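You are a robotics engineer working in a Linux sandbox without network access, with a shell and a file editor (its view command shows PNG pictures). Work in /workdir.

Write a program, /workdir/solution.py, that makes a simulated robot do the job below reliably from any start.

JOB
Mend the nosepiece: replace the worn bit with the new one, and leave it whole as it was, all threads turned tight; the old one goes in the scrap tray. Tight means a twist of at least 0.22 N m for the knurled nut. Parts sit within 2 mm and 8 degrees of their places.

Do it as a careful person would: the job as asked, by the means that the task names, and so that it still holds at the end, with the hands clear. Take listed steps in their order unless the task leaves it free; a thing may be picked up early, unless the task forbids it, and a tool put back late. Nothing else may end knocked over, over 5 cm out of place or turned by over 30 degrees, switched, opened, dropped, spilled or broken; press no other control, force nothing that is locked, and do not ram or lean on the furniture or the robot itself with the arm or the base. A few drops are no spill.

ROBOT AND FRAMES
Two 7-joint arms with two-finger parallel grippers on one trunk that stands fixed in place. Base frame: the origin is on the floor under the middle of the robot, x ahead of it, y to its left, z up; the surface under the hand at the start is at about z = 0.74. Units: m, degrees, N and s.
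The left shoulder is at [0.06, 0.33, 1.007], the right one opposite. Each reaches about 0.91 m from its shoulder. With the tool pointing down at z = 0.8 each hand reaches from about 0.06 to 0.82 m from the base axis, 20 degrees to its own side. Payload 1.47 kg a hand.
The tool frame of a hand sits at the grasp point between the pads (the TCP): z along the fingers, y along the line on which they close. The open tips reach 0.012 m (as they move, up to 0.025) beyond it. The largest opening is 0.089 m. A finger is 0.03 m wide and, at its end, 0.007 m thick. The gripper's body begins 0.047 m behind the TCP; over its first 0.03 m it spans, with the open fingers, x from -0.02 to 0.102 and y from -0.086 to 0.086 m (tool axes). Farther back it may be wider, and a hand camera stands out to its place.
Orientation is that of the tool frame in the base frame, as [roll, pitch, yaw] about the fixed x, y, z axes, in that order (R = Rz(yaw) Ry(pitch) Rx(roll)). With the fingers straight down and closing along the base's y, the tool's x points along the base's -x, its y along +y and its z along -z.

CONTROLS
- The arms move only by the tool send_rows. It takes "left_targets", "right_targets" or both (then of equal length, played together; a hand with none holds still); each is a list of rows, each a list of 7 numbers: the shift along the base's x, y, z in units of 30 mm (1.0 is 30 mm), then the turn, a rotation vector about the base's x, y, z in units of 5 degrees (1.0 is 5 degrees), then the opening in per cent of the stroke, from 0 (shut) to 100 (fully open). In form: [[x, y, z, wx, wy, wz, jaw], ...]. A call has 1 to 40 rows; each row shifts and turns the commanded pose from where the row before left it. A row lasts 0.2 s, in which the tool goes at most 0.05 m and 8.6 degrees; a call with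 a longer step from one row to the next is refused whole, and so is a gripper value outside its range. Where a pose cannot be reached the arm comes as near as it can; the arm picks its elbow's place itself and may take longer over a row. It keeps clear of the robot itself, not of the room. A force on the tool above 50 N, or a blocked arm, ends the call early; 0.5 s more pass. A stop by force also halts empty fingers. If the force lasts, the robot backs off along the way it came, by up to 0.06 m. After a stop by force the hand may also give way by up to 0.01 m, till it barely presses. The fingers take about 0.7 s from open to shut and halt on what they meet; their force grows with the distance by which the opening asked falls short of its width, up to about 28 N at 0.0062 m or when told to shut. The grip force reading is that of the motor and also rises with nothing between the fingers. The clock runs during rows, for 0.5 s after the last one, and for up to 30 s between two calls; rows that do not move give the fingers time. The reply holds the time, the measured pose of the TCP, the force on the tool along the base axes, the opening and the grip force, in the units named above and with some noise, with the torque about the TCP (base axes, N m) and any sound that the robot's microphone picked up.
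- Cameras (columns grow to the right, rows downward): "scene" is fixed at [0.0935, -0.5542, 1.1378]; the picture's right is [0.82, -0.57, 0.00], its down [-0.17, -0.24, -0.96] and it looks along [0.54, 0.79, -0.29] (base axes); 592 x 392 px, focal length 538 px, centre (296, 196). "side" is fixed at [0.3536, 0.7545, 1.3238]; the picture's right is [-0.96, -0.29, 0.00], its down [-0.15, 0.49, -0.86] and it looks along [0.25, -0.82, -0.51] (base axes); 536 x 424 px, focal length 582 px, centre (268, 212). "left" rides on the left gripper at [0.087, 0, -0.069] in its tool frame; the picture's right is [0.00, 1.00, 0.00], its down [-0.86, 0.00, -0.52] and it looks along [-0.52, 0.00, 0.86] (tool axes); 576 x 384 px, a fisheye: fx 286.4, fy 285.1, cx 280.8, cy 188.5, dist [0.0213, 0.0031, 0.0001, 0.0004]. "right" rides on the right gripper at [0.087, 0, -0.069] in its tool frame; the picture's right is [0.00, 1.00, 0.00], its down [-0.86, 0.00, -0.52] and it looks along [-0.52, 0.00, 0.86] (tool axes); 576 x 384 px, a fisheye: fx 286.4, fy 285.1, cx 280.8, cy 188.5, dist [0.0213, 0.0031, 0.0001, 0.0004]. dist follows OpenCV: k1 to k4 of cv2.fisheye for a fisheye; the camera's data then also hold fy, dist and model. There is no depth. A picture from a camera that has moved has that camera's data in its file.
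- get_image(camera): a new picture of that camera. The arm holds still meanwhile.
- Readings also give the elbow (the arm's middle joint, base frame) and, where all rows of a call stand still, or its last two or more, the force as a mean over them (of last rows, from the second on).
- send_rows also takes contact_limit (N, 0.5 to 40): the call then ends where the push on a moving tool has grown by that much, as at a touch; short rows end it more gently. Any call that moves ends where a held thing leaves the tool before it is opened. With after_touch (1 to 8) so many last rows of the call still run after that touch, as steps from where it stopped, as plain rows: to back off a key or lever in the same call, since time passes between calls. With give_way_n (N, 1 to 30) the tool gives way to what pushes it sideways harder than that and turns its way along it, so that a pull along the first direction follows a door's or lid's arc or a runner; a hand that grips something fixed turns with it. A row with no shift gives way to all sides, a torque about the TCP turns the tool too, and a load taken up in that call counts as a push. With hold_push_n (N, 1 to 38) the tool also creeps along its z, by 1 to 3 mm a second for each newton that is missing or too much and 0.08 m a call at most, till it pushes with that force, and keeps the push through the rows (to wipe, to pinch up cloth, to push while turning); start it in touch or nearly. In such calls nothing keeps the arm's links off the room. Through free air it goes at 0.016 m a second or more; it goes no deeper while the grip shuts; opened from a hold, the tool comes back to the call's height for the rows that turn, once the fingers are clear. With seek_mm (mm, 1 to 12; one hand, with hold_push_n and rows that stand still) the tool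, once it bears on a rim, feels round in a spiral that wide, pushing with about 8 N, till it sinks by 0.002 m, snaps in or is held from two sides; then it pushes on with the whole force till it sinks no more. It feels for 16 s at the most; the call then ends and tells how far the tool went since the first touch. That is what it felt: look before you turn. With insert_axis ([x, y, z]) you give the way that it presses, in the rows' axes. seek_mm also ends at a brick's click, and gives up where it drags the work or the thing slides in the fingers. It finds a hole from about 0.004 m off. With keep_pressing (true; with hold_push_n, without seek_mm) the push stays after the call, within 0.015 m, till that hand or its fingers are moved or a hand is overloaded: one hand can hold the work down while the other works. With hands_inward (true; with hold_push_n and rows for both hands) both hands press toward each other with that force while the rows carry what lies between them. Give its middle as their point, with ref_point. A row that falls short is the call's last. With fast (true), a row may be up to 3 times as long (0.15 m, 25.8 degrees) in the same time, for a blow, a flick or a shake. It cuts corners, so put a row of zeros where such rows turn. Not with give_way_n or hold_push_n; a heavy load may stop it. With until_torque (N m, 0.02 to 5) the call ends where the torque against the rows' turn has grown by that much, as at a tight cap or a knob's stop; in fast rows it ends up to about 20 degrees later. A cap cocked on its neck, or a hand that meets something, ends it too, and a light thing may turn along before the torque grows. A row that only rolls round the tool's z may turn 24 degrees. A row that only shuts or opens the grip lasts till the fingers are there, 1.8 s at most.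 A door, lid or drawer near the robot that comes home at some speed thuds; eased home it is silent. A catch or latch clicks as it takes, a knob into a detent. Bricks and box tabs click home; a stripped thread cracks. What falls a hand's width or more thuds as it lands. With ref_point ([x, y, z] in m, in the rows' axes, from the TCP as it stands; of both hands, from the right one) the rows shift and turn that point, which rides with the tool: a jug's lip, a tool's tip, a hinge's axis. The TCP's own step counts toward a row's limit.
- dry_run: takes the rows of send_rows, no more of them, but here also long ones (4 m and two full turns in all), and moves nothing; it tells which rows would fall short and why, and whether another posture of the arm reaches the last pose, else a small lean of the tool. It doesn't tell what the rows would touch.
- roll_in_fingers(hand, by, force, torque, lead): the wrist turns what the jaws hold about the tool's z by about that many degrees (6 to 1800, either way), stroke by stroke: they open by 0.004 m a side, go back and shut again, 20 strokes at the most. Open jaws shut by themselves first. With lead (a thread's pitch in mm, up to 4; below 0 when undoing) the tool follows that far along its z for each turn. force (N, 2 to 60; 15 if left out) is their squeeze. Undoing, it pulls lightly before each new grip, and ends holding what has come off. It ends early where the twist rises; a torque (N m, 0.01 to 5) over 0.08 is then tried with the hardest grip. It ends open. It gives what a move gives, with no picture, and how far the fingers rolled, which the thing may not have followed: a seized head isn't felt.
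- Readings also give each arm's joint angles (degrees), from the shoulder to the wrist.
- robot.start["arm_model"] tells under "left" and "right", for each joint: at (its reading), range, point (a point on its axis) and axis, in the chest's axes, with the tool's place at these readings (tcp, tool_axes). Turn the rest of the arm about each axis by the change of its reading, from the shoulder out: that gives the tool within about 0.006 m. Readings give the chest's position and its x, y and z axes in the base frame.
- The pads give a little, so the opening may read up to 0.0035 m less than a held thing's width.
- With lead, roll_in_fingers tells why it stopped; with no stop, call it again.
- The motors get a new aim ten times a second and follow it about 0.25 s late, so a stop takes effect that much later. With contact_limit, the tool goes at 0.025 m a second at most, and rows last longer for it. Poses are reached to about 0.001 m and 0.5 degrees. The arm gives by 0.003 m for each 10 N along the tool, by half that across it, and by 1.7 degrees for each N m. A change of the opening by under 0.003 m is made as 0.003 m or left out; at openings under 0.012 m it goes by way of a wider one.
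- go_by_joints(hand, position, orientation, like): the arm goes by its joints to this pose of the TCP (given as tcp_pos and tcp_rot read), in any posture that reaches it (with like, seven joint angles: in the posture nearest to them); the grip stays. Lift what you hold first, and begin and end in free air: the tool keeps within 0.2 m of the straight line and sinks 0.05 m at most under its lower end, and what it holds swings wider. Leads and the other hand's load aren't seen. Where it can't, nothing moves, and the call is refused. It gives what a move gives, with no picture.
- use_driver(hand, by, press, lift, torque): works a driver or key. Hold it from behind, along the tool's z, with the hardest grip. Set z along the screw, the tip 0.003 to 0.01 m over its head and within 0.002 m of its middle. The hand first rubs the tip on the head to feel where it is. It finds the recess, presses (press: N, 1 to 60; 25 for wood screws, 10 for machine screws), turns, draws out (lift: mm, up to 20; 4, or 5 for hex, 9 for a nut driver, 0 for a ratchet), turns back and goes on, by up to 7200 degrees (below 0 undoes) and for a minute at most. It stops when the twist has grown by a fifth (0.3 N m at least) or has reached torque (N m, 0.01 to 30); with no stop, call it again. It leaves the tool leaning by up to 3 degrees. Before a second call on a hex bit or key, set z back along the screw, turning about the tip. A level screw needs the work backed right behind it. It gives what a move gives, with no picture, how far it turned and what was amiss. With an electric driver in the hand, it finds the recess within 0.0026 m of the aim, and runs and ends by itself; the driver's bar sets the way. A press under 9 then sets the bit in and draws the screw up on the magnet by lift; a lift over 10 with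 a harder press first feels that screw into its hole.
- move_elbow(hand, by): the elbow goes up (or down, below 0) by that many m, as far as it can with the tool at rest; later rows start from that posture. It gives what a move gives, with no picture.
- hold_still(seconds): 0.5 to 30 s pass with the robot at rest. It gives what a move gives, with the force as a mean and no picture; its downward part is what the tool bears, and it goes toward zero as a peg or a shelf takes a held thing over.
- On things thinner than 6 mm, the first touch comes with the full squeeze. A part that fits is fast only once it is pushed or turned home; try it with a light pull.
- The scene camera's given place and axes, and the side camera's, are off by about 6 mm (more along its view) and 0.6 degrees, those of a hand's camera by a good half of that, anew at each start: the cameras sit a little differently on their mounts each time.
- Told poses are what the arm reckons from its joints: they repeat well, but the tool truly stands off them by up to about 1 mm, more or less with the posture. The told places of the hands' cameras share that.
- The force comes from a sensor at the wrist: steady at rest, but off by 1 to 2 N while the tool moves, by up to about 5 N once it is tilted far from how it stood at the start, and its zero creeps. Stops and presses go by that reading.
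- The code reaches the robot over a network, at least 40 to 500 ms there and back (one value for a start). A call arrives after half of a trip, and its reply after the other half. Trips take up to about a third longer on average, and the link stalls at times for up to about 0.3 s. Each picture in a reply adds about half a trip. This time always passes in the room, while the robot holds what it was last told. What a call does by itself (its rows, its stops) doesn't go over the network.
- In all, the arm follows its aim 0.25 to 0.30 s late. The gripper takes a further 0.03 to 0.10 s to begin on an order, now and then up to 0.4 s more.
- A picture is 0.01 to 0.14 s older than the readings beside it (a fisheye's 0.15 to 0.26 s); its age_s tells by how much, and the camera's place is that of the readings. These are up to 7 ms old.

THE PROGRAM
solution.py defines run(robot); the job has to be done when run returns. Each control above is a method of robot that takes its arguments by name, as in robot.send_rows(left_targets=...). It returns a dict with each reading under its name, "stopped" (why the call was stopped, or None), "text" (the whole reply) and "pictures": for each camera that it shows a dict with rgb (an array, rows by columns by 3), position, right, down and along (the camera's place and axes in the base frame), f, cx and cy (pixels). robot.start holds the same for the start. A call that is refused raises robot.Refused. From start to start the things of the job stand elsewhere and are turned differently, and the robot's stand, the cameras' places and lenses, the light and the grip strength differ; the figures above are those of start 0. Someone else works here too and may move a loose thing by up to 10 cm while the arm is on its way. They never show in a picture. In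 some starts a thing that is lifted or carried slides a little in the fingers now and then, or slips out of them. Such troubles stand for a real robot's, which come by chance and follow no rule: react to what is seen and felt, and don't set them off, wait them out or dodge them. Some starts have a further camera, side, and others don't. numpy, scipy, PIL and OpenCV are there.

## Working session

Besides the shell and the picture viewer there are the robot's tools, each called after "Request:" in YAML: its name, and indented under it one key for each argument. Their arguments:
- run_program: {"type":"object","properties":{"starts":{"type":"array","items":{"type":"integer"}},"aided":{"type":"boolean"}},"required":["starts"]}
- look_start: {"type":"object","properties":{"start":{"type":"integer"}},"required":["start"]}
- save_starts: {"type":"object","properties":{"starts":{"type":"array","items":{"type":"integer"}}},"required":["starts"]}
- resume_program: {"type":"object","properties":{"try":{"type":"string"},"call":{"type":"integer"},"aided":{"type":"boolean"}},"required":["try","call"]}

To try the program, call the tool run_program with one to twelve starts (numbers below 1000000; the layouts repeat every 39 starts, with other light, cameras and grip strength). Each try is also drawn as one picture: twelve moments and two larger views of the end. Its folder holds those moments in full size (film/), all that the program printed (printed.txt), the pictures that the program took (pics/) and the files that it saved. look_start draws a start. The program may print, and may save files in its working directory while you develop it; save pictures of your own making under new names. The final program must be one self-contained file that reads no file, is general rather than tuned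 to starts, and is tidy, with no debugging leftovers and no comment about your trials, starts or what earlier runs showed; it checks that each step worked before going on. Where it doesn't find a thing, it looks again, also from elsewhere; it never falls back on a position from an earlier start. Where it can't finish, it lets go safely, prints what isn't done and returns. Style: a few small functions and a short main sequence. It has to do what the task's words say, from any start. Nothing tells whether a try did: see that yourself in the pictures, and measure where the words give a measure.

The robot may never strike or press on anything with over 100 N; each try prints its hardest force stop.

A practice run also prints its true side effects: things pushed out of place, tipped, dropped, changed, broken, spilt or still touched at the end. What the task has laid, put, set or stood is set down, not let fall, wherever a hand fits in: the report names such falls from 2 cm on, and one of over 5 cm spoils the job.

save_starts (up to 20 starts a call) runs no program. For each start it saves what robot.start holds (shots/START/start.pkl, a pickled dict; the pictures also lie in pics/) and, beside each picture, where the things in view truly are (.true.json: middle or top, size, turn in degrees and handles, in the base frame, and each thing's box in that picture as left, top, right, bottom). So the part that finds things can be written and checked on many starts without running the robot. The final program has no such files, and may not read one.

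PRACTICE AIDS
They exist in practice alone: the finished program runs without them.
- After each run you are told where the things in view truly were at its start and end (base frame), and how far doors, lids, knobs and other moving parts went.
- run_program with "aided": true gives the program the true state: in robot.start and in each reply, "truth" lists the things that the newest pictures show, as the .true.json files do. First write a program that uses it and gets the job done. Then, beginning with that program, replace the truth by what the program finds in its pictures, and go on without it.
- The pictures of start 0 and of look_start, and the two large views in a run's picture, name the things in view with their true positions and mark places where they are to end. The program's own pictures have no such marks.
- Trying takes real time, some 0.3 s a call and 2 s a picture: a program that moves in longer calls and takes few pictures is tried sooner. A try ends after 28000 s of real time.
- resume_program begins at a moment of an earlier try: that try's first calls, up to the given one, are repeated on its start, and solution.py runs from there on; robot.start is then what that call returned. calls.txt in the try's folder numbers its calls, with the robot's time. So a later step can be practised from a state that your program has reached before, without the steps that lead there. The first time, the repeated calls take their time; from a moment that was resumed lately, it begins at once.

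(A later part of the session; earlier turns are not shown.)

```bash
cd /workdir && cat p3_hand.py
```

```text
# ---------------------------------------------------------------- moving

def attitude(yaw=0.0, lean=0.0, direction=0.0):
    """Fingers down, turned by yaw (0: camera toward the robot), then pointing by lean toward direction."""
    return np.array([yaw, *toward(direction) * lean])


def rotation(att):
    return (Rotation.from_rotvec([att[2], -att[1], 0], degrees=True)
            * Rotation.from_euler('yz', [180, att[0]], degrees=True))


def lean_needed(xy):
    """The lean away from the left shoulder that brings a place within reach, and its direction."""
    return np.clip((distance(xy, SHOULDER) - 0.685) * 270, 0, 50), bearing(np.subtract(xy[:2], SHOULDER))


def reaching(xy, att):
    """The attitude, leaning outward where the arm could not otherwise get over the place."""
    lean, outward = lean_needed(xy)
    return attitude(att[0], lean, outward) if lean > max(att[1:] @ toward(outward), 0) else att


def middle_yaw(xy):
    """The yaw in the middle of the wrist's range, which spans 350 degrees, when the hand is over a place."""
    return bearing(np.subtract(xy[:2], SHOULDER)) + 176


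def finger_reach(opening):
    return np.interp(opening, [0.025, 0.036, 0.05, 0.065, STROKE], [0.0254, 0.0246, 0.023, 0.02, 0.0123])


class Hand:
    """One arm, moved in straight lines. It keeps track of the commanded pose and of what it holds."""

    def __init__(self, robot, side):
        self.robot, self.side, self.reading = robot, side, robot.start
        self.jaw, self.load, self.span = STROKE, None, 0.0
        self.aim, self.att = self.pos, attitude()
        self.take_pose(0)

    @property
    def pos(self):
        return np.array(self.reading[self.side + '_tcp_pos'])

    @property
    def rot(self):
        return Rotation.from_euler('xyz', self.reading[self.side + '_tcp_rot'], degrees=True)

    @property
    def opening(self):
        return self.reading[self.side + '_opening']

    @property
    def twist(self):
        """The torque against a clockwise turn about the vertical, in N m."""
        return self.reading[self.side + '_torque'][2]

    def take_pose(self, near_yaw, share=1.0):
        """Takes the measured pose for the commanded one, or a share of their difference."""
        fingers = self.rot.apply(UP)
        att = attitude(0, np.degrees(np.arccos(np.clip(-fingers[2], -1, 1))), bearing(fingers))
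        att[0] = wrapped(-(rotation(att).inv() * self.rot).as_rotvec(degrees=True)[2], near_yaw)
        self.aim, self.att = self.aim + share * (self.pos - self.aim), self.att + share * (att - self.att)

    def send(self, rows, **limits):
        jaw = float(np.clip(self.jaw / STROKE * 100, 0, 100))
        rows = [[*map(float, row), jaw] for row in rows]
        self.reading = self.robot.send_rows(**{self.side + '_targets': rows}, **limits)
        return self.reading['stopped']

    def check_load(self, stop):
        if self.load and ('left the tool' in (stop or '') or abs(self.opening - self.span) > 0.003):
            raise Slipped(f'the {self.load.name} slipped')

    def move(self, to=None, att=None, step=0.03, turn=8.0, **limits):
        """Goes to a pose, by step and turn a row. Returns whether one of the limits ended the move."""
        to = self.aim if to is None else np.array(to, float)
        att = self.att if att is None else att
        misses = 0
        while misses < 3:
            shift, swing = to - self.aim, att - self.att
            length, roll, tilt = np.linalg.norm(shift), abs(swing[0]), np.linalg.norm(swing[1:])
            as_roll = max(roll / turn, length / 0.0005, tilt / 0.15)    # rows that only roll may turn farther
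            count = int(min(as_roll, max(length / step, (roll + tilt) / min(turn, 8)))) + 1
            sent = min(count, 40)
            way = [rotation(self.att + swing * i / count) for i in range(sent + 1)]
            stop = self.send([[*shift / count / 0.03, *(b * a.inv()).as_rotvec(degrees=True) / 5]
                              for a, b in zip(way, way[1:])], **limits)
            self.aim, self.att = self.aim + shift * sent / count, self.att + swing * sent / count
            force = np.linalg.norm(self.reading[self.side + '_ft_force'])
            astray = (np.linalg.norm(self.pos - self.aim) > 0.0025 + 0.0004 * force
                      or (self.rot * way[-1].inv()).magnitude() > np.radians(3))
            self.take_pose(self.att[0] - swing[0] * sent / count / 2, 1 if stop or astray else 0.3 * (force < 2))
            self.check_load(stop)
            if stop and 'left the tool' not in stop:
                if not limits:
                    raise Trouble(stop)
                return True
            misses += bool(stop or astray)
            if sent == count and not (stop or astray):
                return False
        raise OutOfReach('the arm does not reach its pose')

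    def to_height(self, z, **options):
        return self.move([*self.aim[:2], z], **options)

    def grip(self, opening=0.0):
        self.jaw = opening
        self.send([[0] * 6])
        self.span = self.opening

    def let_go(self):
        self.load = None
        self.grip(self.opening + 0.016)

    def seek(self, push, width_mm):
        """Presses down and feels round for a hole. Returns whether the load is then held from the sides."""
        stop = self.send([[0] * 6] * 5, hold_push_n=push, seek_mm=width_mm, insert_axis=[0, 0, -1])
        self.take_pose(self.att[0])
        self.check_load(stop)
        return stop is not None
```

```bash
cd /workdir && cat p4_job.py
```

```text
# ---------------------------------------------------------------- the workplace

class Job:
    """The working hand and what it has learnt of the workplace."""

    def __init__(self, robot):
        self.robot, self.hand = robot, Hand(robot, 'left')
        self.bench, self.bench_colour, self.mount = 0.74, None, np.zeros(6)
        self.nose = self.turn = self.feed_heading = self.tray = None
        self.stations = {}  # views of the crowded part of the bench before any part was loose, by their place
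        self.places = {}    # where each loose part was last seen or let go
        self.misses = []    # places where the fingers have since the last good grip closed on nothing
        self.tops = {}      # height of each part's top in the whole nosepiece

    def look(self, before=None):
        self.hand.send([[0] * 6])
        return View(self.robot.get_image(camera='left')['pictures']['left'], self, before)

    def rise(self):
        hand = self.hand
        if hand.aim[2] < self.bench + TRAVEL - 0.005:
            hand.to_height(self.bench + TRAVEL, att=reaching(hand.aim, hand.att), step=0.01 if hand.load else 0.02)

    def travel(self, xy, att=None, opening=None):
        """Rises, then goes over a place. Without an attitude the hand turns no more than its wrist needs."""
        self.rise()
        if opening is not None:
            self.hand.jaw = opening
        if att is None:
            att = np.r_[np.clip(self.hand.att[0], middle_yaw(xy) - 160, middle_yaw(xy) + 160), self.hand.att[1:]]
        pose = dict(to=[*xy[:2], self.bench + TRAVEL], att=reaching(xy, att))
        try:
            self.hand.move(**pose, step=0.02 if self.hand.load else 0.03, turn=23)
        except OutOfReach:
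            self.restore_posture()
            self.hand.move(**pose, step=0.02)

    def restore_posture(self):
        """Goes over the front of the bench with the elbow upright; it drifts, most of all in a far lean."""
        hand, home = self.hand, [0.52, 0.1, self.bench + 0.28]
        with suppress(OutOfReach):
            self.rise()
        for _ in range(3):
            try:
                hand.reading = self.robot.go_by_joints(hand='left', position=home, orientation=[180, 0, 180],
                                                       like=POSTURE)
                return hand.take_pose(0)
            except self.robot.Refused:
                with suppress(OutOfReach):
                    hand.move(home, attitude(middle_yaw(home)), step=0.02)
                hand.reading = self.robot.move_elbow(hand='left', by=0.2)

    def look_round(self, xy):
        """Three views of a place, from all sides."""
        views, before = [None] * 3, self.stations.get(tuple(xy), [None] * 3)
        for i in (0, 1, 2) if self.hand.att[0] < middle_yaw(xy) else (2, 1, 0):
            self.travel(xy, attitude(middle_yaw(xy) + 120 * (i - 1)), STROKE)
            views[i] = self.look(before[i])
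        return views

    def crowded(self, point):
        return any(distance(point, xy) < 0.115 for xy in self.stations)

    def lookouts(self, first):
        """Places from which to search: the given one, then others round the nose, the nearest first."""
        others = [self.nose + offset for offset in product((0.02, -0.16, -0.33), np.linspace(-0.44, 0.44, 5))]
        others = [xy for xy in others if 0.24 < distance(xy, SHOULDER) < 0.8 and not self.crowded(xy)]
        return [first] + sorted(others + [np.array(xy) for xy in self.stations], key=lambda xy: distance(xy, first))

    def on_plate(self, point, margin=0.0):
        return np.all(abs(turned(point[:2] - self.nose, -self.turn)) < BOLTS[0] + 0.01 + margin)


def survey(job):
    """Finds the nosepiece, calibrates the camera on its plate and feels how high it stands."""
    hand = job.hand
    Hand(job.robot, 'right').move([0.25, -0.5, 1.15])
    job.restore_posture()
    for xy in np.array([[0.52, 0.1], [0.58, 0.25], [0.56, -0.05], [0.42, 0.1]]):
        hand.move([*xy, job.bench + 0.28], attitude())
        view = job.look()
        job.bench_colour = np.median(view.rgb[10:150, 100:-100].reshape(-1, 3), 0)
        score, xy, turn = spot_fixture(view, xy + [0.1, 0], 0.3, job.bench + PLATE, range(-45, 46, 3))
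        if score < 0.6 or distance(xy, SHOULDER) > 0.71:
            continue
        views = job.look_round(xy)
        if fit := calibrate(views, xy, turn, job.bench + PLATE):
            job.mount, job.nose, job.turn = fit
            break
    else:
        raise Trouble('the nosepiece was not found')
    top = feel_top(job, JAW_HEAD, depth=0.03)
    if top is None:
        raise Trouble('the jaw head was not felt on the nosepiece')
    job.bench = top - JAW_HEAD.seat - JAW_HEAD.length
    job.mount, job.nose, job.turn = calibrate(views, job.nose, job.turn, job.bench + PLATE) or fit
    job.feed_heading = feed_heading(job, top)
    for offset in STATIONS:
        job.stations[tuple(job.nose + offset)] = job.look_round(job.nose + offset)


def feed_heading(job, top):
    """Which way the feed tube of the jaw head on the nose points."""
    views = job.look_round(job.nose)
    middle = [*job.nose, top - JAW_HEAD.length + JAW_HEAD.middle]
    poses = [refined(views, Pose(JAW_HEAD, np.r_[middle, heading, 0, 0]), [0, 0, 0, 12, 0, 0], 5)
             for heading in range(0, 360, 30)]
    return wrapped(max(poses, key=lambda pose: pose.match).heading, 130)


def sightings(job, part):
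    """Searches from where a loose part was last, then farther afield. Yields its likely poses with their views."""
    seen = []

    def ruled_out(point):
        return (distance(point, job.nose) < 0.025 or distance(point, SHOULDER) > 0.87
                or part is TUBE and job.on_plate(point) or any(distance(point, xy) < 0.015 for xy in seen))

    for xy in job.lookouts(job.places[part]):
        with suppress(OutOfReach):
            overview = job.look_round(xy)
            for half in (0.04, 0.2, 0.2):
                pose, views = locate(overview, part, xy, half, job.bench, ruled_out), overview
                if pose and pose.match > 0.6 * part.match and distance(pose.middle, xy) > 0.04:
                    spot, views = pose.middle, job.look_round(pose.middle)
                    pose = locate(views, part, spot, 0.04, job.bench, ruled_out)
                    seen.append(spot)
                if pose:
                    seen.append(pose.middle)
                    yield pose, views


def find(job, part):
    """The pose of a loose part and the views of it. A doubtful sighting is taken only if no better turns up."""
    def belief(pose):
        return pose.match * 0.85 ** sum(distance(pose.middle, xy) < 0.04 for xy in job.misses)

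    doubtful = []
    for pose, views in sightings(job, part):
        if belief(pose) > part.match:
            break
        if pose.match > 0.7 * part.match:
            doubtful.append((pose, views))
    else:
        if not doubtful:
            raise Trouble(f'the {part.name} was not found')
        pose, views = max(doubtful, key=lambda sighting: belief(sighting[0]))
    job.places[part] = pose.middle[:2]
    return pose, views


def find_tray(job):
    for xy in job.lookouts(job.nose + [-0.1, -0.17] if job.tray is None else job.tray[0]):
        for _ in range(2):
            job.travel(xy, attitude(30), None if job.hand.load else STROKE)
            tray = spot_tray(job.look(), xy, job.bench)
            if tray is None:
                break
            xy = tray[0]
            if abs(np.sort(tray[1]) - [0.1, 0.13]).max() < 0.012:
                job.tray = tray
                return xy
    raise Trouble('the scrap tray was not found')


def free_spot(job, wish, before=0.045, beside=(0.045, 0.045)):
    """The place nearest to a wish where the bench is bare: so far before and behind, to the right and left."""
    cells = np.round(np.array([before, *beside]) / 0.005).astype(int)
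    for xy in job.lookouts(wish):
        job.travel(xy)
        points = grid(xy, 0.35, 0.005, job.bench)
        bare = np.uint8(hull([job.look()], 'bench', points) > 0.5)
        room = cv2.erode(bare, np.ones((2 * cells[0] + 1, cells[1] + cells[2] + 1)), anchor=(cells[1], cells[0]))
        spots = [p for p in points[room > 0][:, :2] if p[0] < job.nose[0] - 0.1 and not awkward(job, p)]
        if spots:
            return min(spots, key=lambda p: distance(p, wish))
    raise Trouble('there is no room on the bench')


def awkward(job, point):
    """Whether the hand cannot come straight down on a place with any turn."""
    return distance(point, job.nose) < 0.12 or distance(point, SHOULDER) > 0.71


def feel_top(job, part, depth=0.008):
    """The height of the part's top on the nose, felt with the fingertips; None if it is not there."""
    hand = job.hand
    job.travel(job.nose, attitude(), part.feeler)
    hand.grip(part.feeler)
    lowest = job.bench + part.seat + part.length - depth
    if not hand.move([*job.nose, lowest + FINGER], step=0.003, contact_limit=2.5):
        return None
    top = hand.pos[2] - FINGER
    hand.move([*job.nose, hand.pos[2] + 0.004])
    return top


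# ---------------------------------------------------------------- handling loose parts

def come_down(job, point, att, opening, leeway=0.006, feel=False):
    """Lowers the open fingers to a point. Returns whether they got there, or no more than leeway short of it.

    With feel, the fingertips feel for what lies under them, and stop where they will just clear it when shut.
    """
    hand = job.hand
    if distance(point, hand.aim) > 0.003 or np.linalg.norm(att - hand.att) > 3:
        job.travel(point, att, opening)
    hand.grip(opening)
    if distance(point, job.nose) > 0.12:
        hand.move([*point[:2], max(point[2] + 0.06, job.bench + 0.12)], att)
    if hand.move(point - UP * 0.012 * feel, att, step=0.004, contact_limit=3) and feel:
        hand.to_height(hand.pos[2] + 0.001 + FINGER - finger_reach(opening))
    return hand.pos[2] < point[2] + leeway


def close_on(job, part, width=None):
    """Grips. Returns whether something of that width is held; without a width, anything will do."""
    hand = job.hand
    hand.grip()
    if abs(hand.opening - width) < 0.003 if width else hand.opening > 0.002:
        hand.load, job.misses = part, []
        return True
    hand.let_go()
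    return False


def grip_at(job, part, point, att):
    return come_down(job, point, att, part.width + 0.016) and close_on(job, part, part.width)


def lift(job):
    job.hand.to_height(job.hand.aim[2] + 0.025, step=0.004)
    job.rise()


def set_down(job, xy):
    """Lowers the load over a place till it rests, and lets go."""
    hand = job.hand
    job.travel(xy)
    hand.to_height(job.bench + hand.load.length + FINGER + 0.02, step=0.02)
    if not hand.to_height(job.bench + 0.01, step=0.003, contact_limit=2.5):
        raise Trouble('the bench was not felt')
    job.places[hand.load] = hand.pos[:2]
    hand.let_go()
    job.rise()


def park(job):
    row = {JAW_HEAD: 0.21, TUBE: 0.14, NUT: 0.07, SPRING: 0.0}
    wish = job.nose + ([-0.13, row[job.hand.load]] if job.hand.load in row else [-0.22, 0.05])
    set_down(job, free_spot(job, wish))


def support(job, pose):
    """Height of what a part rests on."""
    z = pose.middle[2] - (pose.part.middle if pose.upright else pose.part.radius)
    return job.bench if z < job.bench + 0.005 else z


def grasp_of(pose, yaw, shift):
    """The middle and the width of what the fingers take of a part, when shifted away from the camera's side."""
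    points = np.linspace(*np.split(pose.place(outline(pose.part))[..., :2], 2, 1), 9).reshape(-1, 2)
    along, across = turned(points - pose.middle[:2], -yaw).T
    across = across[abs(along - shift) < 0.015]
    return pose.middle[:2] + turned([shift, (across.min() + across.max()) / 2], yaw), np.ptp(across)


def reach_for(job, pose, xy, att, opening):
    """Brings the fingertips down round a loose part, at a place. Returns whether they got low enough."""
    part, fingers = pose.part, rotation(att).apply(UP)
    floor = support(job, pose) + 0.015 * np.hypot(*fingers[:2])
    if pose.upright:
        return come_down(job, np.r_[xy, floor + part.hold - FINGER] - fingers * FINGER, att, opening)
    return come_down(job, np.r_[xy, floor] - fingers * FINGER, att, opening, 0.001 + 0.9 * part.radius, feel=True)


def grasps(job, pose, views):
    """The ways to grip a part anyhow: how unpromising each is, its place, attitude, opening and fingerprints."""
    lean, outward = lean_needed(pose.middle)
    far = distance(pose.middle, SHOULDER) > 0.71
    for yaw in outward + np.array([160, 180, 200]) if far else pose.heading + np.arange(0, 360, 15):
        slack = 0.011 + (pose.part.length / 2 - 0.007) * abs(toward(yaw - pose.heading)[0]) * (not pose.upright)
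        for shift in np.linspace(-slack, slack, 7):
            xy, width = grasp_of(pose, yaw, shift)
            opening = width + 0.012
            sides = np.outer([1, -1], opening / 2 + np.array([-0.001, 0.004, 0.009])).ravel()
            prints = xy + turned(list(product(np.linspace(-0.017, 0.017, 7), sides)), yaw)
            points = np.insert(prints, 2, job.bench, 1)[None]
            bare = np.max([view.sample(view.map_of('bench'), points) for view in views], 0)
            behind, beside = turned(job.nose - xy, -yaw)
            meets_nose = ramp(behind, 0.05, 0.03) * ramp(behind, -0.13, -0.11) * ramp(abs(beside), 0.11, 0.09)
            askew = abs(toward(2 * (yaw - pose.heading))[1]) * (not pose.upright)
            cost = (1 - bare.mean()) ** 0.5 + meets_nose + 0.3 * askew + 5 * width + 0.15 * (shift / slack) ** 2
            if opening < STROKE:
                yield cost, xy, attitude(wrapped(yaw, 140), lean * far, outward), opening, prints


def bring_into_the_open(job, pose, views):
    """Takes a part that is hard to get at, by whatever the fingers can reach, to the free bench."""
    ways, blocked = list(grasps(job, pose, views)), []

    def cost(way):
        return way[0] + sum((cdist(way[-1], prints).min(1) < 0.005).mean() for prints in blocked)

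    for _ in range(6):
        _, xy, att, opening, prints = min(ways, key=cost)
        if reach_for(job, pose, xy, att, opening):
            break
        blocked.append(prints)
    if close_on(job, pose.part):
        lift(job)
        park(job)
    else:
        job.misses.append(pose.middle)


def pick(job, pose, views, along):
    """Grips a standing part by its sides, or a lying one so far from its foot with the camera toward its top.

    Where that cannot be done the part is brought into the open instead. Returns whether it is held.
    """
    part = pose.part
    yaw = wrapped(pose.heading + 180 * (not pose.upright), 130)
    xy, width = (pose.middle[:2], part.width) if pose.upright else grasp_of(pose, yaw, part.middle - along)
    if not awkward(job, xy) and reach_for(job, pose, xy, attitude(yaw), width + 0.016):
        if close_on(job, part, width):
            return True
        job.misses.append(pose.middle)
        if len(job.misses) < 2:
            return False
    bring_into_the_open(job, pose, views)
    return False


def tip_over(job):
    """Sets the load down with the fingers nearly level, so that it is turned by a right angle."""
    hand, part = job.hand, job.hand.load
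    lift(job)
    job.travel(hand.aim, attitude(0 if hand.att[0] < 90 else 180))
    spot = free_spot(job, job.nose + [-0.25, -0.02], 0.085, (0.05, 0.22))
    job.travel(spot, attitude(TIP_DIRECTION + 180))
    hand.move([*spot, job.bench + 0.13], attitude(TIP_DIRECTION + 180, 80 if part is TUBE else 72, TIP_DIRECTION))
    set_down(job, hand.aim)
    job.restore_posture()


def fetch(job, part):
    """Finds a part and grips it upright; one that has fallen is first stood up again."""
    for _ in range(TRIES):
        pose, views = find(job, part)
        if part is NUT and not pose.upright:    # a nut that has been tipped from upside down has its top this way
            pose.values[3] = TIP_DIRECTION + wrapped(2 * (pose.heading - TIP_DIRECTION), 0) / 2
        if pick(job, pose, views, 0.033 if part is TUBE else 0.017):
            if pose.upright and not (part is NUT and upside_down(views, pose)):
                return lift(job)
            tip_over(job)
    raise Trouble(f'the {part.name} could not be picked up')


def fetch_new_bit(job):
    """Grips the new bit. Returns the attitude that holds it upright, and its foot in the tool's axes."""
    hand = job.hand
    for _ in range(TRIES):
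        pose, views = find(job, NEW_BIT)
        if pose.upright:
            lean, outward = lean_needed(pose.middle)
            lean, foot = max(lean, 30), np.r_[pose.middle[:2], job.bench + 0.008]
            att = attitude(outward + 180, lean, outward)
            held = grip_at(job, NEW_BIT, foot + UP * 0.042 - rotation(att).apply(UP) * 0.012, att)
            outward = lean_needed(job.nose)[1]
        else:
            held = pick(job, pose, views, 0.045)
            lean, outward, foot = 90, -75, np.r_[pose.place([0, 0, 0])[:2], support(job, pose) + 0.004]
        if held:
            foot = hand.rot.inv().apply(foot - hand.pos) * [1, 0, 1]
            lift(job)
            if abs(hand.opening - NEW_BIT.width) < 0.0012:
                return attitude(outward + 180, lean, outward), foot
            park(job)
    raise Trouble('the new bit could not be picked up')


# ---------------------------------------------------------------- work on the nose

def grip_on_nose(job, part, top):
    yaw = feed_heading(job, top) if part is JAW_HEAD else 0
    return grip_at(job, part, np.r_[job.nose, top - part.length + part.hold], attitude(yaw))


def unscrew(job):
    """Turns the gripped nut in half turns till a light pull takes it off its thread."""
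    hand, z = job.hand, job.hand.aim[2]
    for _ in range(14):
        hand.move([*job.nose, z + 0.001], attitude(180), turn=15)
        if not hand.to_height(z + 0.011, step=0.002, contact_limit=5):
            return
        hand.load, z = None, min(z + 0.0006, job.bench + NUT.seat + NUT.hold)
        regrip_nut(job, z, 0)
        hand.load = NUT
    raise Trouble('the nut does not come off')


def regrip_nut(job, z, yaw):
    """Opens, turns back and grips again. Returns the torque reading of the free hand."""
    hand = job.hand
    hand.grip(NUT.width + 0.01)
    hand.move([*job.nose, z], attitude(yaw), turn=23)
    zero = hand.twist
    hand.grip()
    return zero


def twist_home(job, z):
    """Turns the nut in small steps, reading the twist at rest after each. Returns the greatest."""
    hand, zero, greatest = job.hand, regrip_nut(job, z, 90), 0.0
    for yaw in range(88, 20, -2):
        hand.move(att=attitude(yaw))
        greatest = max(greatest, hand.twist - zero)
        if greatest > TIGHT * 1.6:
            break
    return greatest


def tighten(job):
    """Runs the loose nut down its thread in half turns, then twists it well beyond what is asked."""
    hand, z, twist = job.hand, job.bench + NUT.seat + NUT.hold, 0.0
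    for _ in range(14):
        regrip_nut(job, z, 180)
        if hand.move([*job.nose, z - 0.001], attitude(0), turn=10, until_torque=0.1):
            twist = twist_home(job, z)
            if twist > TIGHT * 1.2:
                break
        z = max(z - 0.00075, job.tops[NUT] - NUT.length + NUT.hold)
    hand.let_go()
    top = feel_top(job, NUT)
    if twist <= TIGHT * 1.2 or top is None or abs(top - job.tops[NUT]) > 0.0015:
        raise Trouble('the nut did not come tight on its seat')
    print(f'The nut is tightened with {twist:.2f} N m.')


def spring_stayed(job):
    view = job.look()
    side = (view.eye[:2] - job.nose) / distance(view.eye, job.nose) * SPRING.radius
    points = np.array([[[*job.nose + side, job.bench + SPRING.seat + s] for s in np.linspace(0.012, 0.02, 9)]])
    return view.sample(view.map_of('blue'), points).mean() > 0.3


def draw_tube(job):
    """Twists the gripped tube up off the spring, which otherwise tends to come along inside it."""
    hand, z = job.hand, job.hand.aim[2]
    for _ in range(TRIES):
        hand.move([*job.nose, z + 0.028], attitude(180), step=0.0012)
        hand.move([*job.nose, z + 0.045], attitude(0))
        if spring_stayed(job):
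            return
        insert(job, np.r_[job.nose, z])
    raise Trouble('the spring does not stay behind when the guide tube is drawn')


def insert(job, goal):
    """Lowers the load till the TCP is at the goal, feeling round for the hole. Returns whether it went in."""
    hand = job.hand
    push = {JAW_HEAD: 20, SPRING: 3}.get(hand.load, 6)
    xy = goal[:2]
    for width_mm in (2.5, 2.5, 4, 6):
        hand.move([*xy, goal[2] - 0.002], step=0.003, contact_limit=3)
        bears_at = hand.pos[2]
        if bears_at < goal[2] + 0.0015 and hand.load is not JAW_HEAD:
            return True
        held = hand.seek(push, width_mm)
        if hand.pos[2] < goal[2] + 0.0015 or held and hand.pos[2] > bears_at - 0.002:
            return True
        xy = hand.pos[:2]
    return False


def clear_hand(job):
    """After a setback: what has slipped onto the nose stays there; what is still held is parked."""
    hand = job.hand
    if hand.load:
        job.places[hand.load] = hand.pos[:2]
        hand.grip()
        if hand.opening < 0.002 or distance(hand.pos, job.nose) < 0.02 and hand.pos[2] < job.bench + 0.165:
            hand.let_go()
    job.restore_posture()
    if hand.load:
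        park(job)


def persisting(job, part, attempt):
    """Repeats an attempt till it returns True."""
    upset = False
    for _ in range(TRIES):
        try:
            if upset:
                clear_hand(job)
            upset = False
            if attempt():
                return
        except (Slipped, OutOfReach) as setback:
            print(f'Trying again: {setback}.')
            upset = True
    raise Trouble(f'the {part.name} could not be put in its place')


def take_off(job, part):
    def attempt():
        top = feel_top(job, part)
        if top is None and part not in job.tops:
            raise Trouble(f'the {part.name} is not on the nose')
        job.tops.setdefault(part, top)
        if top is None:
            return True
        if not grip_on_nose(job, part, top):
            return False
        {NUT: unscrew, TUBE: draw_tube}.get(part, lift)(job)
        job.travel(job.hand.aim, attitude())
        park(job)
        return True

    persisting(job, part, attempt)


def put_on(job, part):
    """Brings a part onto the nose, and feels that it sits as high as before (the nut: on its thread's start)."""
    hand, tried = job.hand, []
    seated = job.bench + NUT.seat + NUT.length if part is NUT else job.tops.get(part, job.tops[WORN_BIT])

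    def attempt():
        top = feel_top(job, part) if tried else None
        tried.append(top)
        att, foot = attitude(job.feed_heading if part is JAW_HEAD else 0), UP * part.hold
        if top is not None:
            if abs(top - seated) < 0.0015 and (part is not JAW_HEAD or abs(feed_heading(job, top) - att[0]) < 4):
                return True
            if not grip_on_nose(job, part, top):
                return False
            hand.to_height(hand.aim[2] + 0.012, step=0.003)
            hand.move(att=att)
        elif part is NEW_BIT:
            att, foot = fetch_new_bit(job)
        else:
            fetch(job, part)
        goal = np.r_[job.nose, job.bench + part.seat] - rotation(att).apply(foot)
        if top is None:
            job.travel(goal, att)
        job.places[part] = job.nose
        if insert(job, goal):
            hand.let_go()
        if np.linalg.norm(att[1:]) > 55:
            job.restore_posture()
        if hand.load:
            park(job)
        return False

    job.places.setdefault(part, job.nose + [0.04, -0.1])
    persisting(job, part, attempt)


def in_tray(job, pose):
    middle, sides, heading = job.tray
    ends = pose.place([[0, 0, 0], [0, 0, pose.part.length]])
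    return np.all(abs(turned(ends[:, :2] - middle, -heading)) < sides / 2) and ends[:, 2].max() < job.bench + 0.024


def scrap_worn_bit(job):
    """Draws the worn bit with the hand leaning one way and lays it in the tray with it leaning the other."""
    hand, laid = job.hand, []

    def attempt():
        top = None if laid else feel_top(job, WORN_BIT)
        job.tops.setdefault(WORN_BIT, top)
        if top is not None:
            att, beyond, lean = attitude(0, 45, 0), 0.016, 40
            point = np.r_[job.nose, top - 0.04] - rotation(att).apply(UP) * beyond
            if not grip_at(job, WORN_BIT, point, att):
                return False
        else:
            pose, views = find(job, WORN_BIT)
            find_tray(job)
            if in_tray(job, pose):
                return True
            if not pick(job, pose, views, 0.036):
                return False
            beyond, lean = 0.021, 0
        lift(job)
        tray = find_tray(job)
        att = reaching(tray, attitude(120, lean, -60))
        spot = tray - rotation(att).apply(UP)[:2] * beyond
        job.travel(spot, att)
        set_down(job, spot)
        laid.append(spot)
        job.restore_posture()
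        return False

    job.places[WORN_BIT] = job.nose
    persisting(job, WORN_BIT, attempt)


def withdraw(job):
    """Puts down whatever is still held and takes the hand out of the way."""
    for action in (lambda: job.hand.load and park(job), lambda: job.travel([0.45, 0.25], attitude(), STROKE)):
        try:
            action()
        except (Trouble, job.robot.Refused) as trouble:
            print(f'While withdrawing: {trouble}')


def run(robot):
    job = Job(robot)
    stack = (JAW_HEAD, NUT, TUBE, SPRING)
    steps = [('find the nosepiece', survey),
             *[(f'take off the {part.name}', take_off, part) for part in stack],
             ('lay the worn bit in the scrap tray', scrap_worn_bit),
             *[(f'put on the {part.name}', put_on, part) for part in (NEW_BIT, SPRING, TUBE, NUT)],
             ('tighten the nut', tighten),
             ('put on the jaw head', put_on, JAW_HEAD)]
    for done, (_, step, *arguments) in enumerate(steps):
        try:
            step(job, *arguments)
        except (Trouble, robot.Refused) as trouble:
            print(f'Stopped: {trouble}. Not done: ' + '; '.join(name for name, *_ in steps[done:]) + '.')
            break
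    else:
        print('The nosepiece is mended and the worn bit lies in the scrap tray.')
    withdraw(job)
```

```bash
cd /workdir && cat dev.py; echo ------; cat s_all.py; echo -----; cat s_exp.py; echo -----; cat data3.py; echo ----; cat t16.py; echo ----; cat ed.py tools.py; echo; cat sq.sh sm.sh; ls runs | tail -30
```

```text
# ================= development only =================
import pickle as _pickle, builtins as _b, functools as _ft, time as _time, random as _random
np.set_printoptions(suppress=True, precision=4, linewidth=250)
_log = open('log.txt', 'w'); _S = dict(truth={}, t=0, n=0, finds=[], job=None, depth=0)
def _p(*a): _b.print(*a, file=_log, flush=True)
def print(*a): _b.print(*a); _p('SAY', *a)
_NAMES = ('jaw head', 'knurled nut', 'guide tube', 'return spring', 'worn bit', 'new bit', 'scrap tray')
def _tr(name):
    t = _S['truth'].get(name)
    return t and f"{name} {t['centre']} y{t['yaw']} t{t['tilt']} @{t['at']}"
class _Robot:
    def __init__(s, r): s.r = r; s.start = r.start; s.Refused = r.Refused; s.note(r.start)
    def note(s, r):
        for t in r.get('truth', []):
            if 'centre' in t and t['name'] in _NAMES: _S['truth'][t['name']] = {**t, 'at': r.get('time_s', _S['t'])}
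    def get_image(s, **k):
        r = s.r.get_image(**k); _S['n'] += 1; s.note(r); return r
    def show(s, tag, r):
        _S['n'] += 1; _S['t'] = r['time_s']
        ex = [l[:160] for l in r['text'].split('\n') if l and not l.startswith(('left_', 'left joints allow', 'right', 'chest', 'time_s', 'truth'))]
        j = _S['job']; att = ''
        if j: 
            h = Hand.__new__(Hand); h.side = 'left'; h.reading = r; h.aim = h.pos; h.att = attitude(130); h.take_pose(130); att = np.round(h.att, 1)
        _p('  ' * _S['depth'], f"#{_S['n']} {r['time_s']}", tag, r['left_tcp_pos'], att, 'F', r['left_ft_force'], 'Tz', r['left_torque'][2], 'op', r['left_opening'], r['left_gripper_force'], 'J', *[int(a) for a in r['left_joint angles'][:3]], ex or '')
    def send_rows(s, **k):
        rows = k.get('left_targets'); j = _S['job']
        if rows and j and j.hand.load and INJECT: k = _inject(j, k)
        r = s.r.send_rows(**k)
        s.show(f"{len(rows or [])}r " + ' '.join(f'{a}={b}' for a, b in k.items() if 'targets' not in a and a != 'insert_axis'), r); return r
    def move_elbow(s, **k):
        r = s.r.move_elbow(**k); s.show('elbow', r); return r
    def go_by_joints(s, **k):
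        r = s.r.go_by_joints(**k); s.show('joints', r); _p(r['left_joint angles']); return r
INJECT = {}
def _inject(job, k):
    """Opens the fingers part way through a move, to practise the recovery."""
    rows = k['left_targets']; name = job.hand.load.name; d = np.array(rows)[:, :3].sum(0) * 0.03
    if 'hold_push_n' in k or len(rows) < 3 or INJECT.get(name, 0) <= 0 or np.linalg.norm(d) < 0.02: return k
    if _rng.random() < _S['rate'] * np.linalg.norm(d * [1.5, 1.5, 1]):
        i = _rng.randrange(1, len(rows))
        if 'contact_limit' in k: i = _rng.randrange(1, len(rows) // 2 + 1)
        INJECT[name] -= 1; w = min(100, (job.hand.opening + 0.008) / STROKE * 100)
        _p('INJECT', name, i, len(rows), np.round(job.hand.pos + d * i / len(rows) - [*job.nose, 0], 3))
        more = rows[i:i + 3]
        k = dict(left_targets=rows[:i] + [r[:6] + [w] for r in more] + [[0] * 6 + [w]] * 2 + [[0] * 7] * 4)
    return k
def _wrap(name):
    f = globals()[name]
    @_ft.wraps(f)
    def g(job, *a, **k):
        _p('  ' * _S['depth'], '>', name, *[getattr(x, 'name', None) or getattr(getattr(x, 'part', None), 'name', None) or (x if not callable(x) and not isinstance(x, list) else '') for x in a]); _S['depth'] += 1
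        try: r = f(job, *a, **k)
        except Exception as e: _p('  ' * _S['depth'], '! ', name, repr(e)); raise
        finally: _S['depth'] -= 1
        if name == 'survey': _p('SURVEY', job.nose, job.turn, job.bench, job.mount, job.feed_heading, job.bench_colour, _tr('guide tube'))
        elif name in ('feel_top', 'feed_heading', 'find_tray', 'free_spot', 'close_on', 'come_down', 'spring_stayed'): _p('  ' * _S['depth'], '<', name, r, _tr('scrap tray') if name == 'find_tray' else _tr('jaw head') if name == 'feed_heading' else _tr('return spring') if name == 'spring_stayed' else '')
        elif name == 'tighten': job.look(); _p('TIGHT', _tr('knurled nut'))
        return r
    globals()[name] = g
for _n in 'survey feed_heading find find_tray free_spot feel_top come_down close_on pick set_down bring_into_the_open tip_over fetch fetch_new_bit unscrew tighten spring_stayed draw_tube insert take_off put_on scrap_worn_bit withdraw'.split(): _wrap(_n)
_locate = locate
def locate(views, part, xy, half, bench, ruled_out):
    t0 = _time.time(); p = _locate(views, part, xy, half, bench, ruled_out); t = _S['truth'].get(part.name); j = _S['job']
    e = p and t and np.round((p.place([0.008 * (part is JAW_HEAD), 0, part.length / 2]) - t['centre']) * 1000, 1)
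    _p('LOCATE', part.name, half, p and f'm {p.match:.2f} {p.values[:3]} {np.round(p.values[3:])}', 'err', e, _tr(part.name), f'{_time.time() - t0:.1f}s')
    _S['finds'].append(dict(part=part.name, pics=[v.picture for v in views], xy=np.array(xy), half=half, truth=dict(_S['truth']), t=_S['t'], mount=j.mount, before=[v.before and v.before.picture for v in views], bench=bench, colour=j.bench_colour, nose=j.nose, turn=j.turn))
    return p
_run, _Job = run, Job
class Job(_Job):
    def __init__(s, robot): _Job.__init__(s, robot); _S['job'] = s
def run(robot):
    global _rng
    _rng = _random.Random(str(robot.start['left_tcp_pos']) + str(robot.start['pictures']['left']['rgb'].sum()))
    if 'SETUP' in globals(): SETUP()
    try: _run(_Robot(robot))
    finally: _pickle.dump(_S['finds'], open('finds.pkl', 'wb'))
------

def SETUP():
    INJECT.update({n: 2 for n in _NAMES}); _S['rate'] = 0.9
-----

def _drop_somewhere(job):
    hand, part = job.hand, job.hand.load
    lean, d = 0, 0
    if part is TUBE:
        a = _rng.uniform(0, 360); xy = job.nose + toward(a) * 0.04 * [1, 1.15]; lean = _rng.choice([0, 30, 40, 40]); d = a + _rng.choice([90, -90, 30, -30]); h = 0.016
    else:
        xy = job.nose + [_rng.uniform(-0.07, 0.07), _rng.uniform(-0.2, 0.2) * _rng.choice([1, 0.4])]; h = 0.07; a = bearing(xy - job.nose)
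        if distance(xy, job.nose) < 0.04: xy = job.nose + toward(a) * 0.04
    att = attitude(wrapped(a + 180, middle_yaw(xy)), lean, d)
    if lean: xy = xy - toward(d) * 0.035
    job.travel(xy, att)
    hand.to_height(job.bench + part.hold + h, step=0.004, contact_limit=2)
    job.places[part] = hand.pos[:2]; hand.let_go(); job.restore_posture()
    for s in sorted(job.stations, key=lambda s: distance(s, xy))[:2 if part is not TUBE else 1]:
        s = np.array(s); views = job.look_round(s)
        _S['finds'].append(dict(part=part.name, pics=[v.picture for v in views], before=[v.before.picture for v in views], xy=s, half=0.15, truth=dict(_S['truth']), t=_S['t'], mount=job.mount, bench=job.bench, colour=job.bench_colour, nose=job.nose, turn=job.turn))
def _run(robot):
    global park
    job = Job(robot); survey(job); _park = park
    for part in (JAW_HEAD, NUT, TUBE, SPRING):
        park = _park if part is JAW_HEAD else _drop_somewhere
        take_off(job, part)
    top = feel_top(job, WORN_BIT); att = attitude(0, 45, 0)
    if grip_at(job, WORN_BIT, np.r_[job.nose, top - 0.04] - rotation(att).apply(UP) * 0.016, att):
        lift(job); _drop_somewhere(job)
_run0 = _run
def _run(robot):
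    try: _run0(robot)
    except Trouble as e: _p('SAY', e)
-----
import pickle, glob, numpy as np, json, cv2, types
import main as M
P={p.name:p for p in (M.JAW_HEAD,M.NUT,M.TUBE,M.SPRING,M.WORN_BIT,M.NEW_BIT)}
_c={}
def finds(run):
    if run not in _c: _c[run]=pickle.load(open(f'runs/{run}/finds.pkl','rb'))
    return _c[run]
def views(f):
    job=M.Job.__new__(M.Job); job.mount,job.bench,job.bench_colour,job.nose,job.turn=f['mount'],f['bench'],f['colour'],f['nose'],f['turn']
    return [M.View(p,job,b and M.View(b,job)) for p,b in zip(f['pics'],f.get('before',[None]*3))]
def get(a):
    run,name,i=a.split(',')[:3]; f=[f for f in finds(run) if f['part']==name][int(i)]
    return f,views(f),P[name]
----
import sys,time; from data3 import *; from tools import save,grid
out=[]
for a in sys.argv[1:]:
    f,vs,part=get(a); t=f['truth'][part.name]; print(a,t['centre'],t['tilt']); row=[[],[]]
    for v in vs:
        c=np.round(v.pixels(np.array(t['centre']))).astype(int); k=2.5; half=48
        T=np.float32([[k,0,(half-c[0])*k],[0,k,(half-c[1])*k]])
        for r,im in zip(row,(v.rgb/v.job.bench_colour*[150,140,120],128+v.change()*300)):
            r.append(cv2.warpAffine(np.clip(im,0,255).astype(np.uint8),T,(240,240),flags=cv2.INTER_CUBIC))
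    out.append(np.hstack(row[0]+row[1]))
save('ov',grid(out,1))
----
def sub(path, old, new):
    s=open(path).read(); assert s.count(old)==1, (path, old[:60], s.count(old)); open(path,'w').write(s.replace(old,new))
def between(path, a, b, new):
    s=open(path).read(); i=s.index(a); j=s.index(b,i) if b else len(s); open(path,'w').write(s[:i]+new+s[j:])
import pickle, json, numpy as np, cv2, glob, os
def load(s): return pickle.load(open(f'/workdir/shots/{s}/start.pkl','rb'))
def truth(s):
    d={}
    for f in glob.glob(f'/workdir/shots/{s}/pics/*.true.json'):
        for t in json.load(open(f))['things']:
            if 'centre' in t: d[t['name']]=t
    return d
def save(name,rgb): cv2.imwrite(f'/workdir/v/{name}.png',np.ascontiguousarray(rgb[...,::-1]))
def grid(ims,n):
    h=max(i.shape[0] for i in ims); w=max(i.shape[1] for i in ims)
    r=(len(ims)+n-1)//n
    o=np.zeros((r*h,n*w,3),np.uint8)
    for k,i in enumerate(ims): o[k//n*h:k//n*h+i.shape[0],k%n*w:k%n*w+i.shape[1]]=i
    return o
def pic(path):
    p=json.load(open(path[:-4]+'.json')); p['rgb']=cv2.imread(path)[...,::-1].copy(); return p
def project(p,P):
    P=np.asarray(P,float); d=P-np.array(p['position']); x,y,z=d@np.array(p['right']),d@np.array(p['down']),d@np.array(p['along'])
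    if p.get('model')=='fisheye':
        r=np.hypot(x,y)+1e-12; th=np.arctan2(r,z); k=p['dist']; t2=th*th
        s=th*(1+t2*(k[0]+t2*(k[1]+t2*(k[2]+t2*k[3]))))/r
        return np.stack([p['cx']+p['f']*x*s,p['cy']+p['fy']*y*s],-1)
    return np.stack([p['cx']+p['f']*x/z,p['cy']+p['f']*y/z],-1)
def warp(p,o,ex,ey,nx,ny):
    u,v=np.meshgrid(np.arange(nx),np.arange(ny))
    P=np.array(o)+u[...,None]*np.array(ex)+v[...,None]*np.array(ey)
    uv=project(p,P).astype(np.float32)
    return cv2.remap(p['rgb'],uv[...,0],uv[...,1],cv2.INTER_CUBIC)
def top(p,c,z,half=0.1,res=0.00025,step=0.01):
    n=int(2*half/res)
    im=warp(p,[c[0]+half,c[1]+half,z],[0,-res,0],[-res,0,0],n,n)
    for k in np.arange(-half,half+1e-9,step):
        i=int(round((half-k)/res))
        cv2.line(im,(i,0),(i,6),(255,255,0),1);cv2.line(im,(0,i),(6,i),(255,255,0),1)
        cv2.putText(im,f'{k*1000:.0f}',(i-8,18),0,0.3,(255,255,0));cv2.putText(im,f'{k*1000:.0f}',(8,i+3),0,0.3,(255,255,0))
    return im
def elev(p,c,z0,z1,half=0.03,res=0.0002):
    d=np.array(c)-np.array(p['position'][:2]); d/=np.linalg.norm(d); r=np.array([d[1],-d[0],0])
    im=warp(p,np.array([c[0],c[1],z1])-r*half,r*res,[0,0,-res],int(2*half/res),int((z1-z0)/res))
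    for z in np.arange(z0,z1,0.005):
        i=int(round((z1-z)/res)); cv2.line(im,(0,i),(6,i),(255,255,0),1); cv2.putText(im,f'{z*1000:.0f}',(8,i+3),0,0.3,(255,255,0))
    for k in np.arange(-half,half,0.005):
        i=int(round((half+k)/res)); cv2.line(im,(i,0),(i,6 if abs(k)>1e-6 else 16),(255,255,0),1)
    return im

#!/bin/bash
# compact log: sq.sh RUN
grep -E '^ *(! [a-z_]* (Out|Tr|Ref)|SAY|LOCATE|INJECT|> (bring|tip|put_on|take_off|scrap)|< (close_on|come_down) F)' /workdir/runs/$1/log.txt | tr -s ' ' | sed -E 's/^ //; s/ @[0-9.]* [0-9.]*s$//; s/err \[[^]]*\] [a-z ]*/T/; s/err None [a-z ]*/T/; s/LOCATE/L/; s/SAY Trying again: the //' | cut -c1-150 | cat -n | sed 's/^ *//'
#!/bin/bash
for d in runs/$1*; do echo "== $d"; grep -E "${2:-^ *(!|SAY|LOCATE|TIGHT|SURVEY|INJECT)}" $d/log.txt | tr -s ' ' | cut -c1-${3:-190}; done
030_start0
031_start10
031_start11
031_start12
031_start13
031_start14
031_start3
031_start8
031_start9
032_start0
032_start1
032_start10
032_start11
032_start6
032_start7
033_start0
033_start1
033_start15
033_start16
033_start6
033_start7
034_start1
034_start10
034_start13
034_start16
034_start17
034_start18
034_start2
034_start3
034_start5
```

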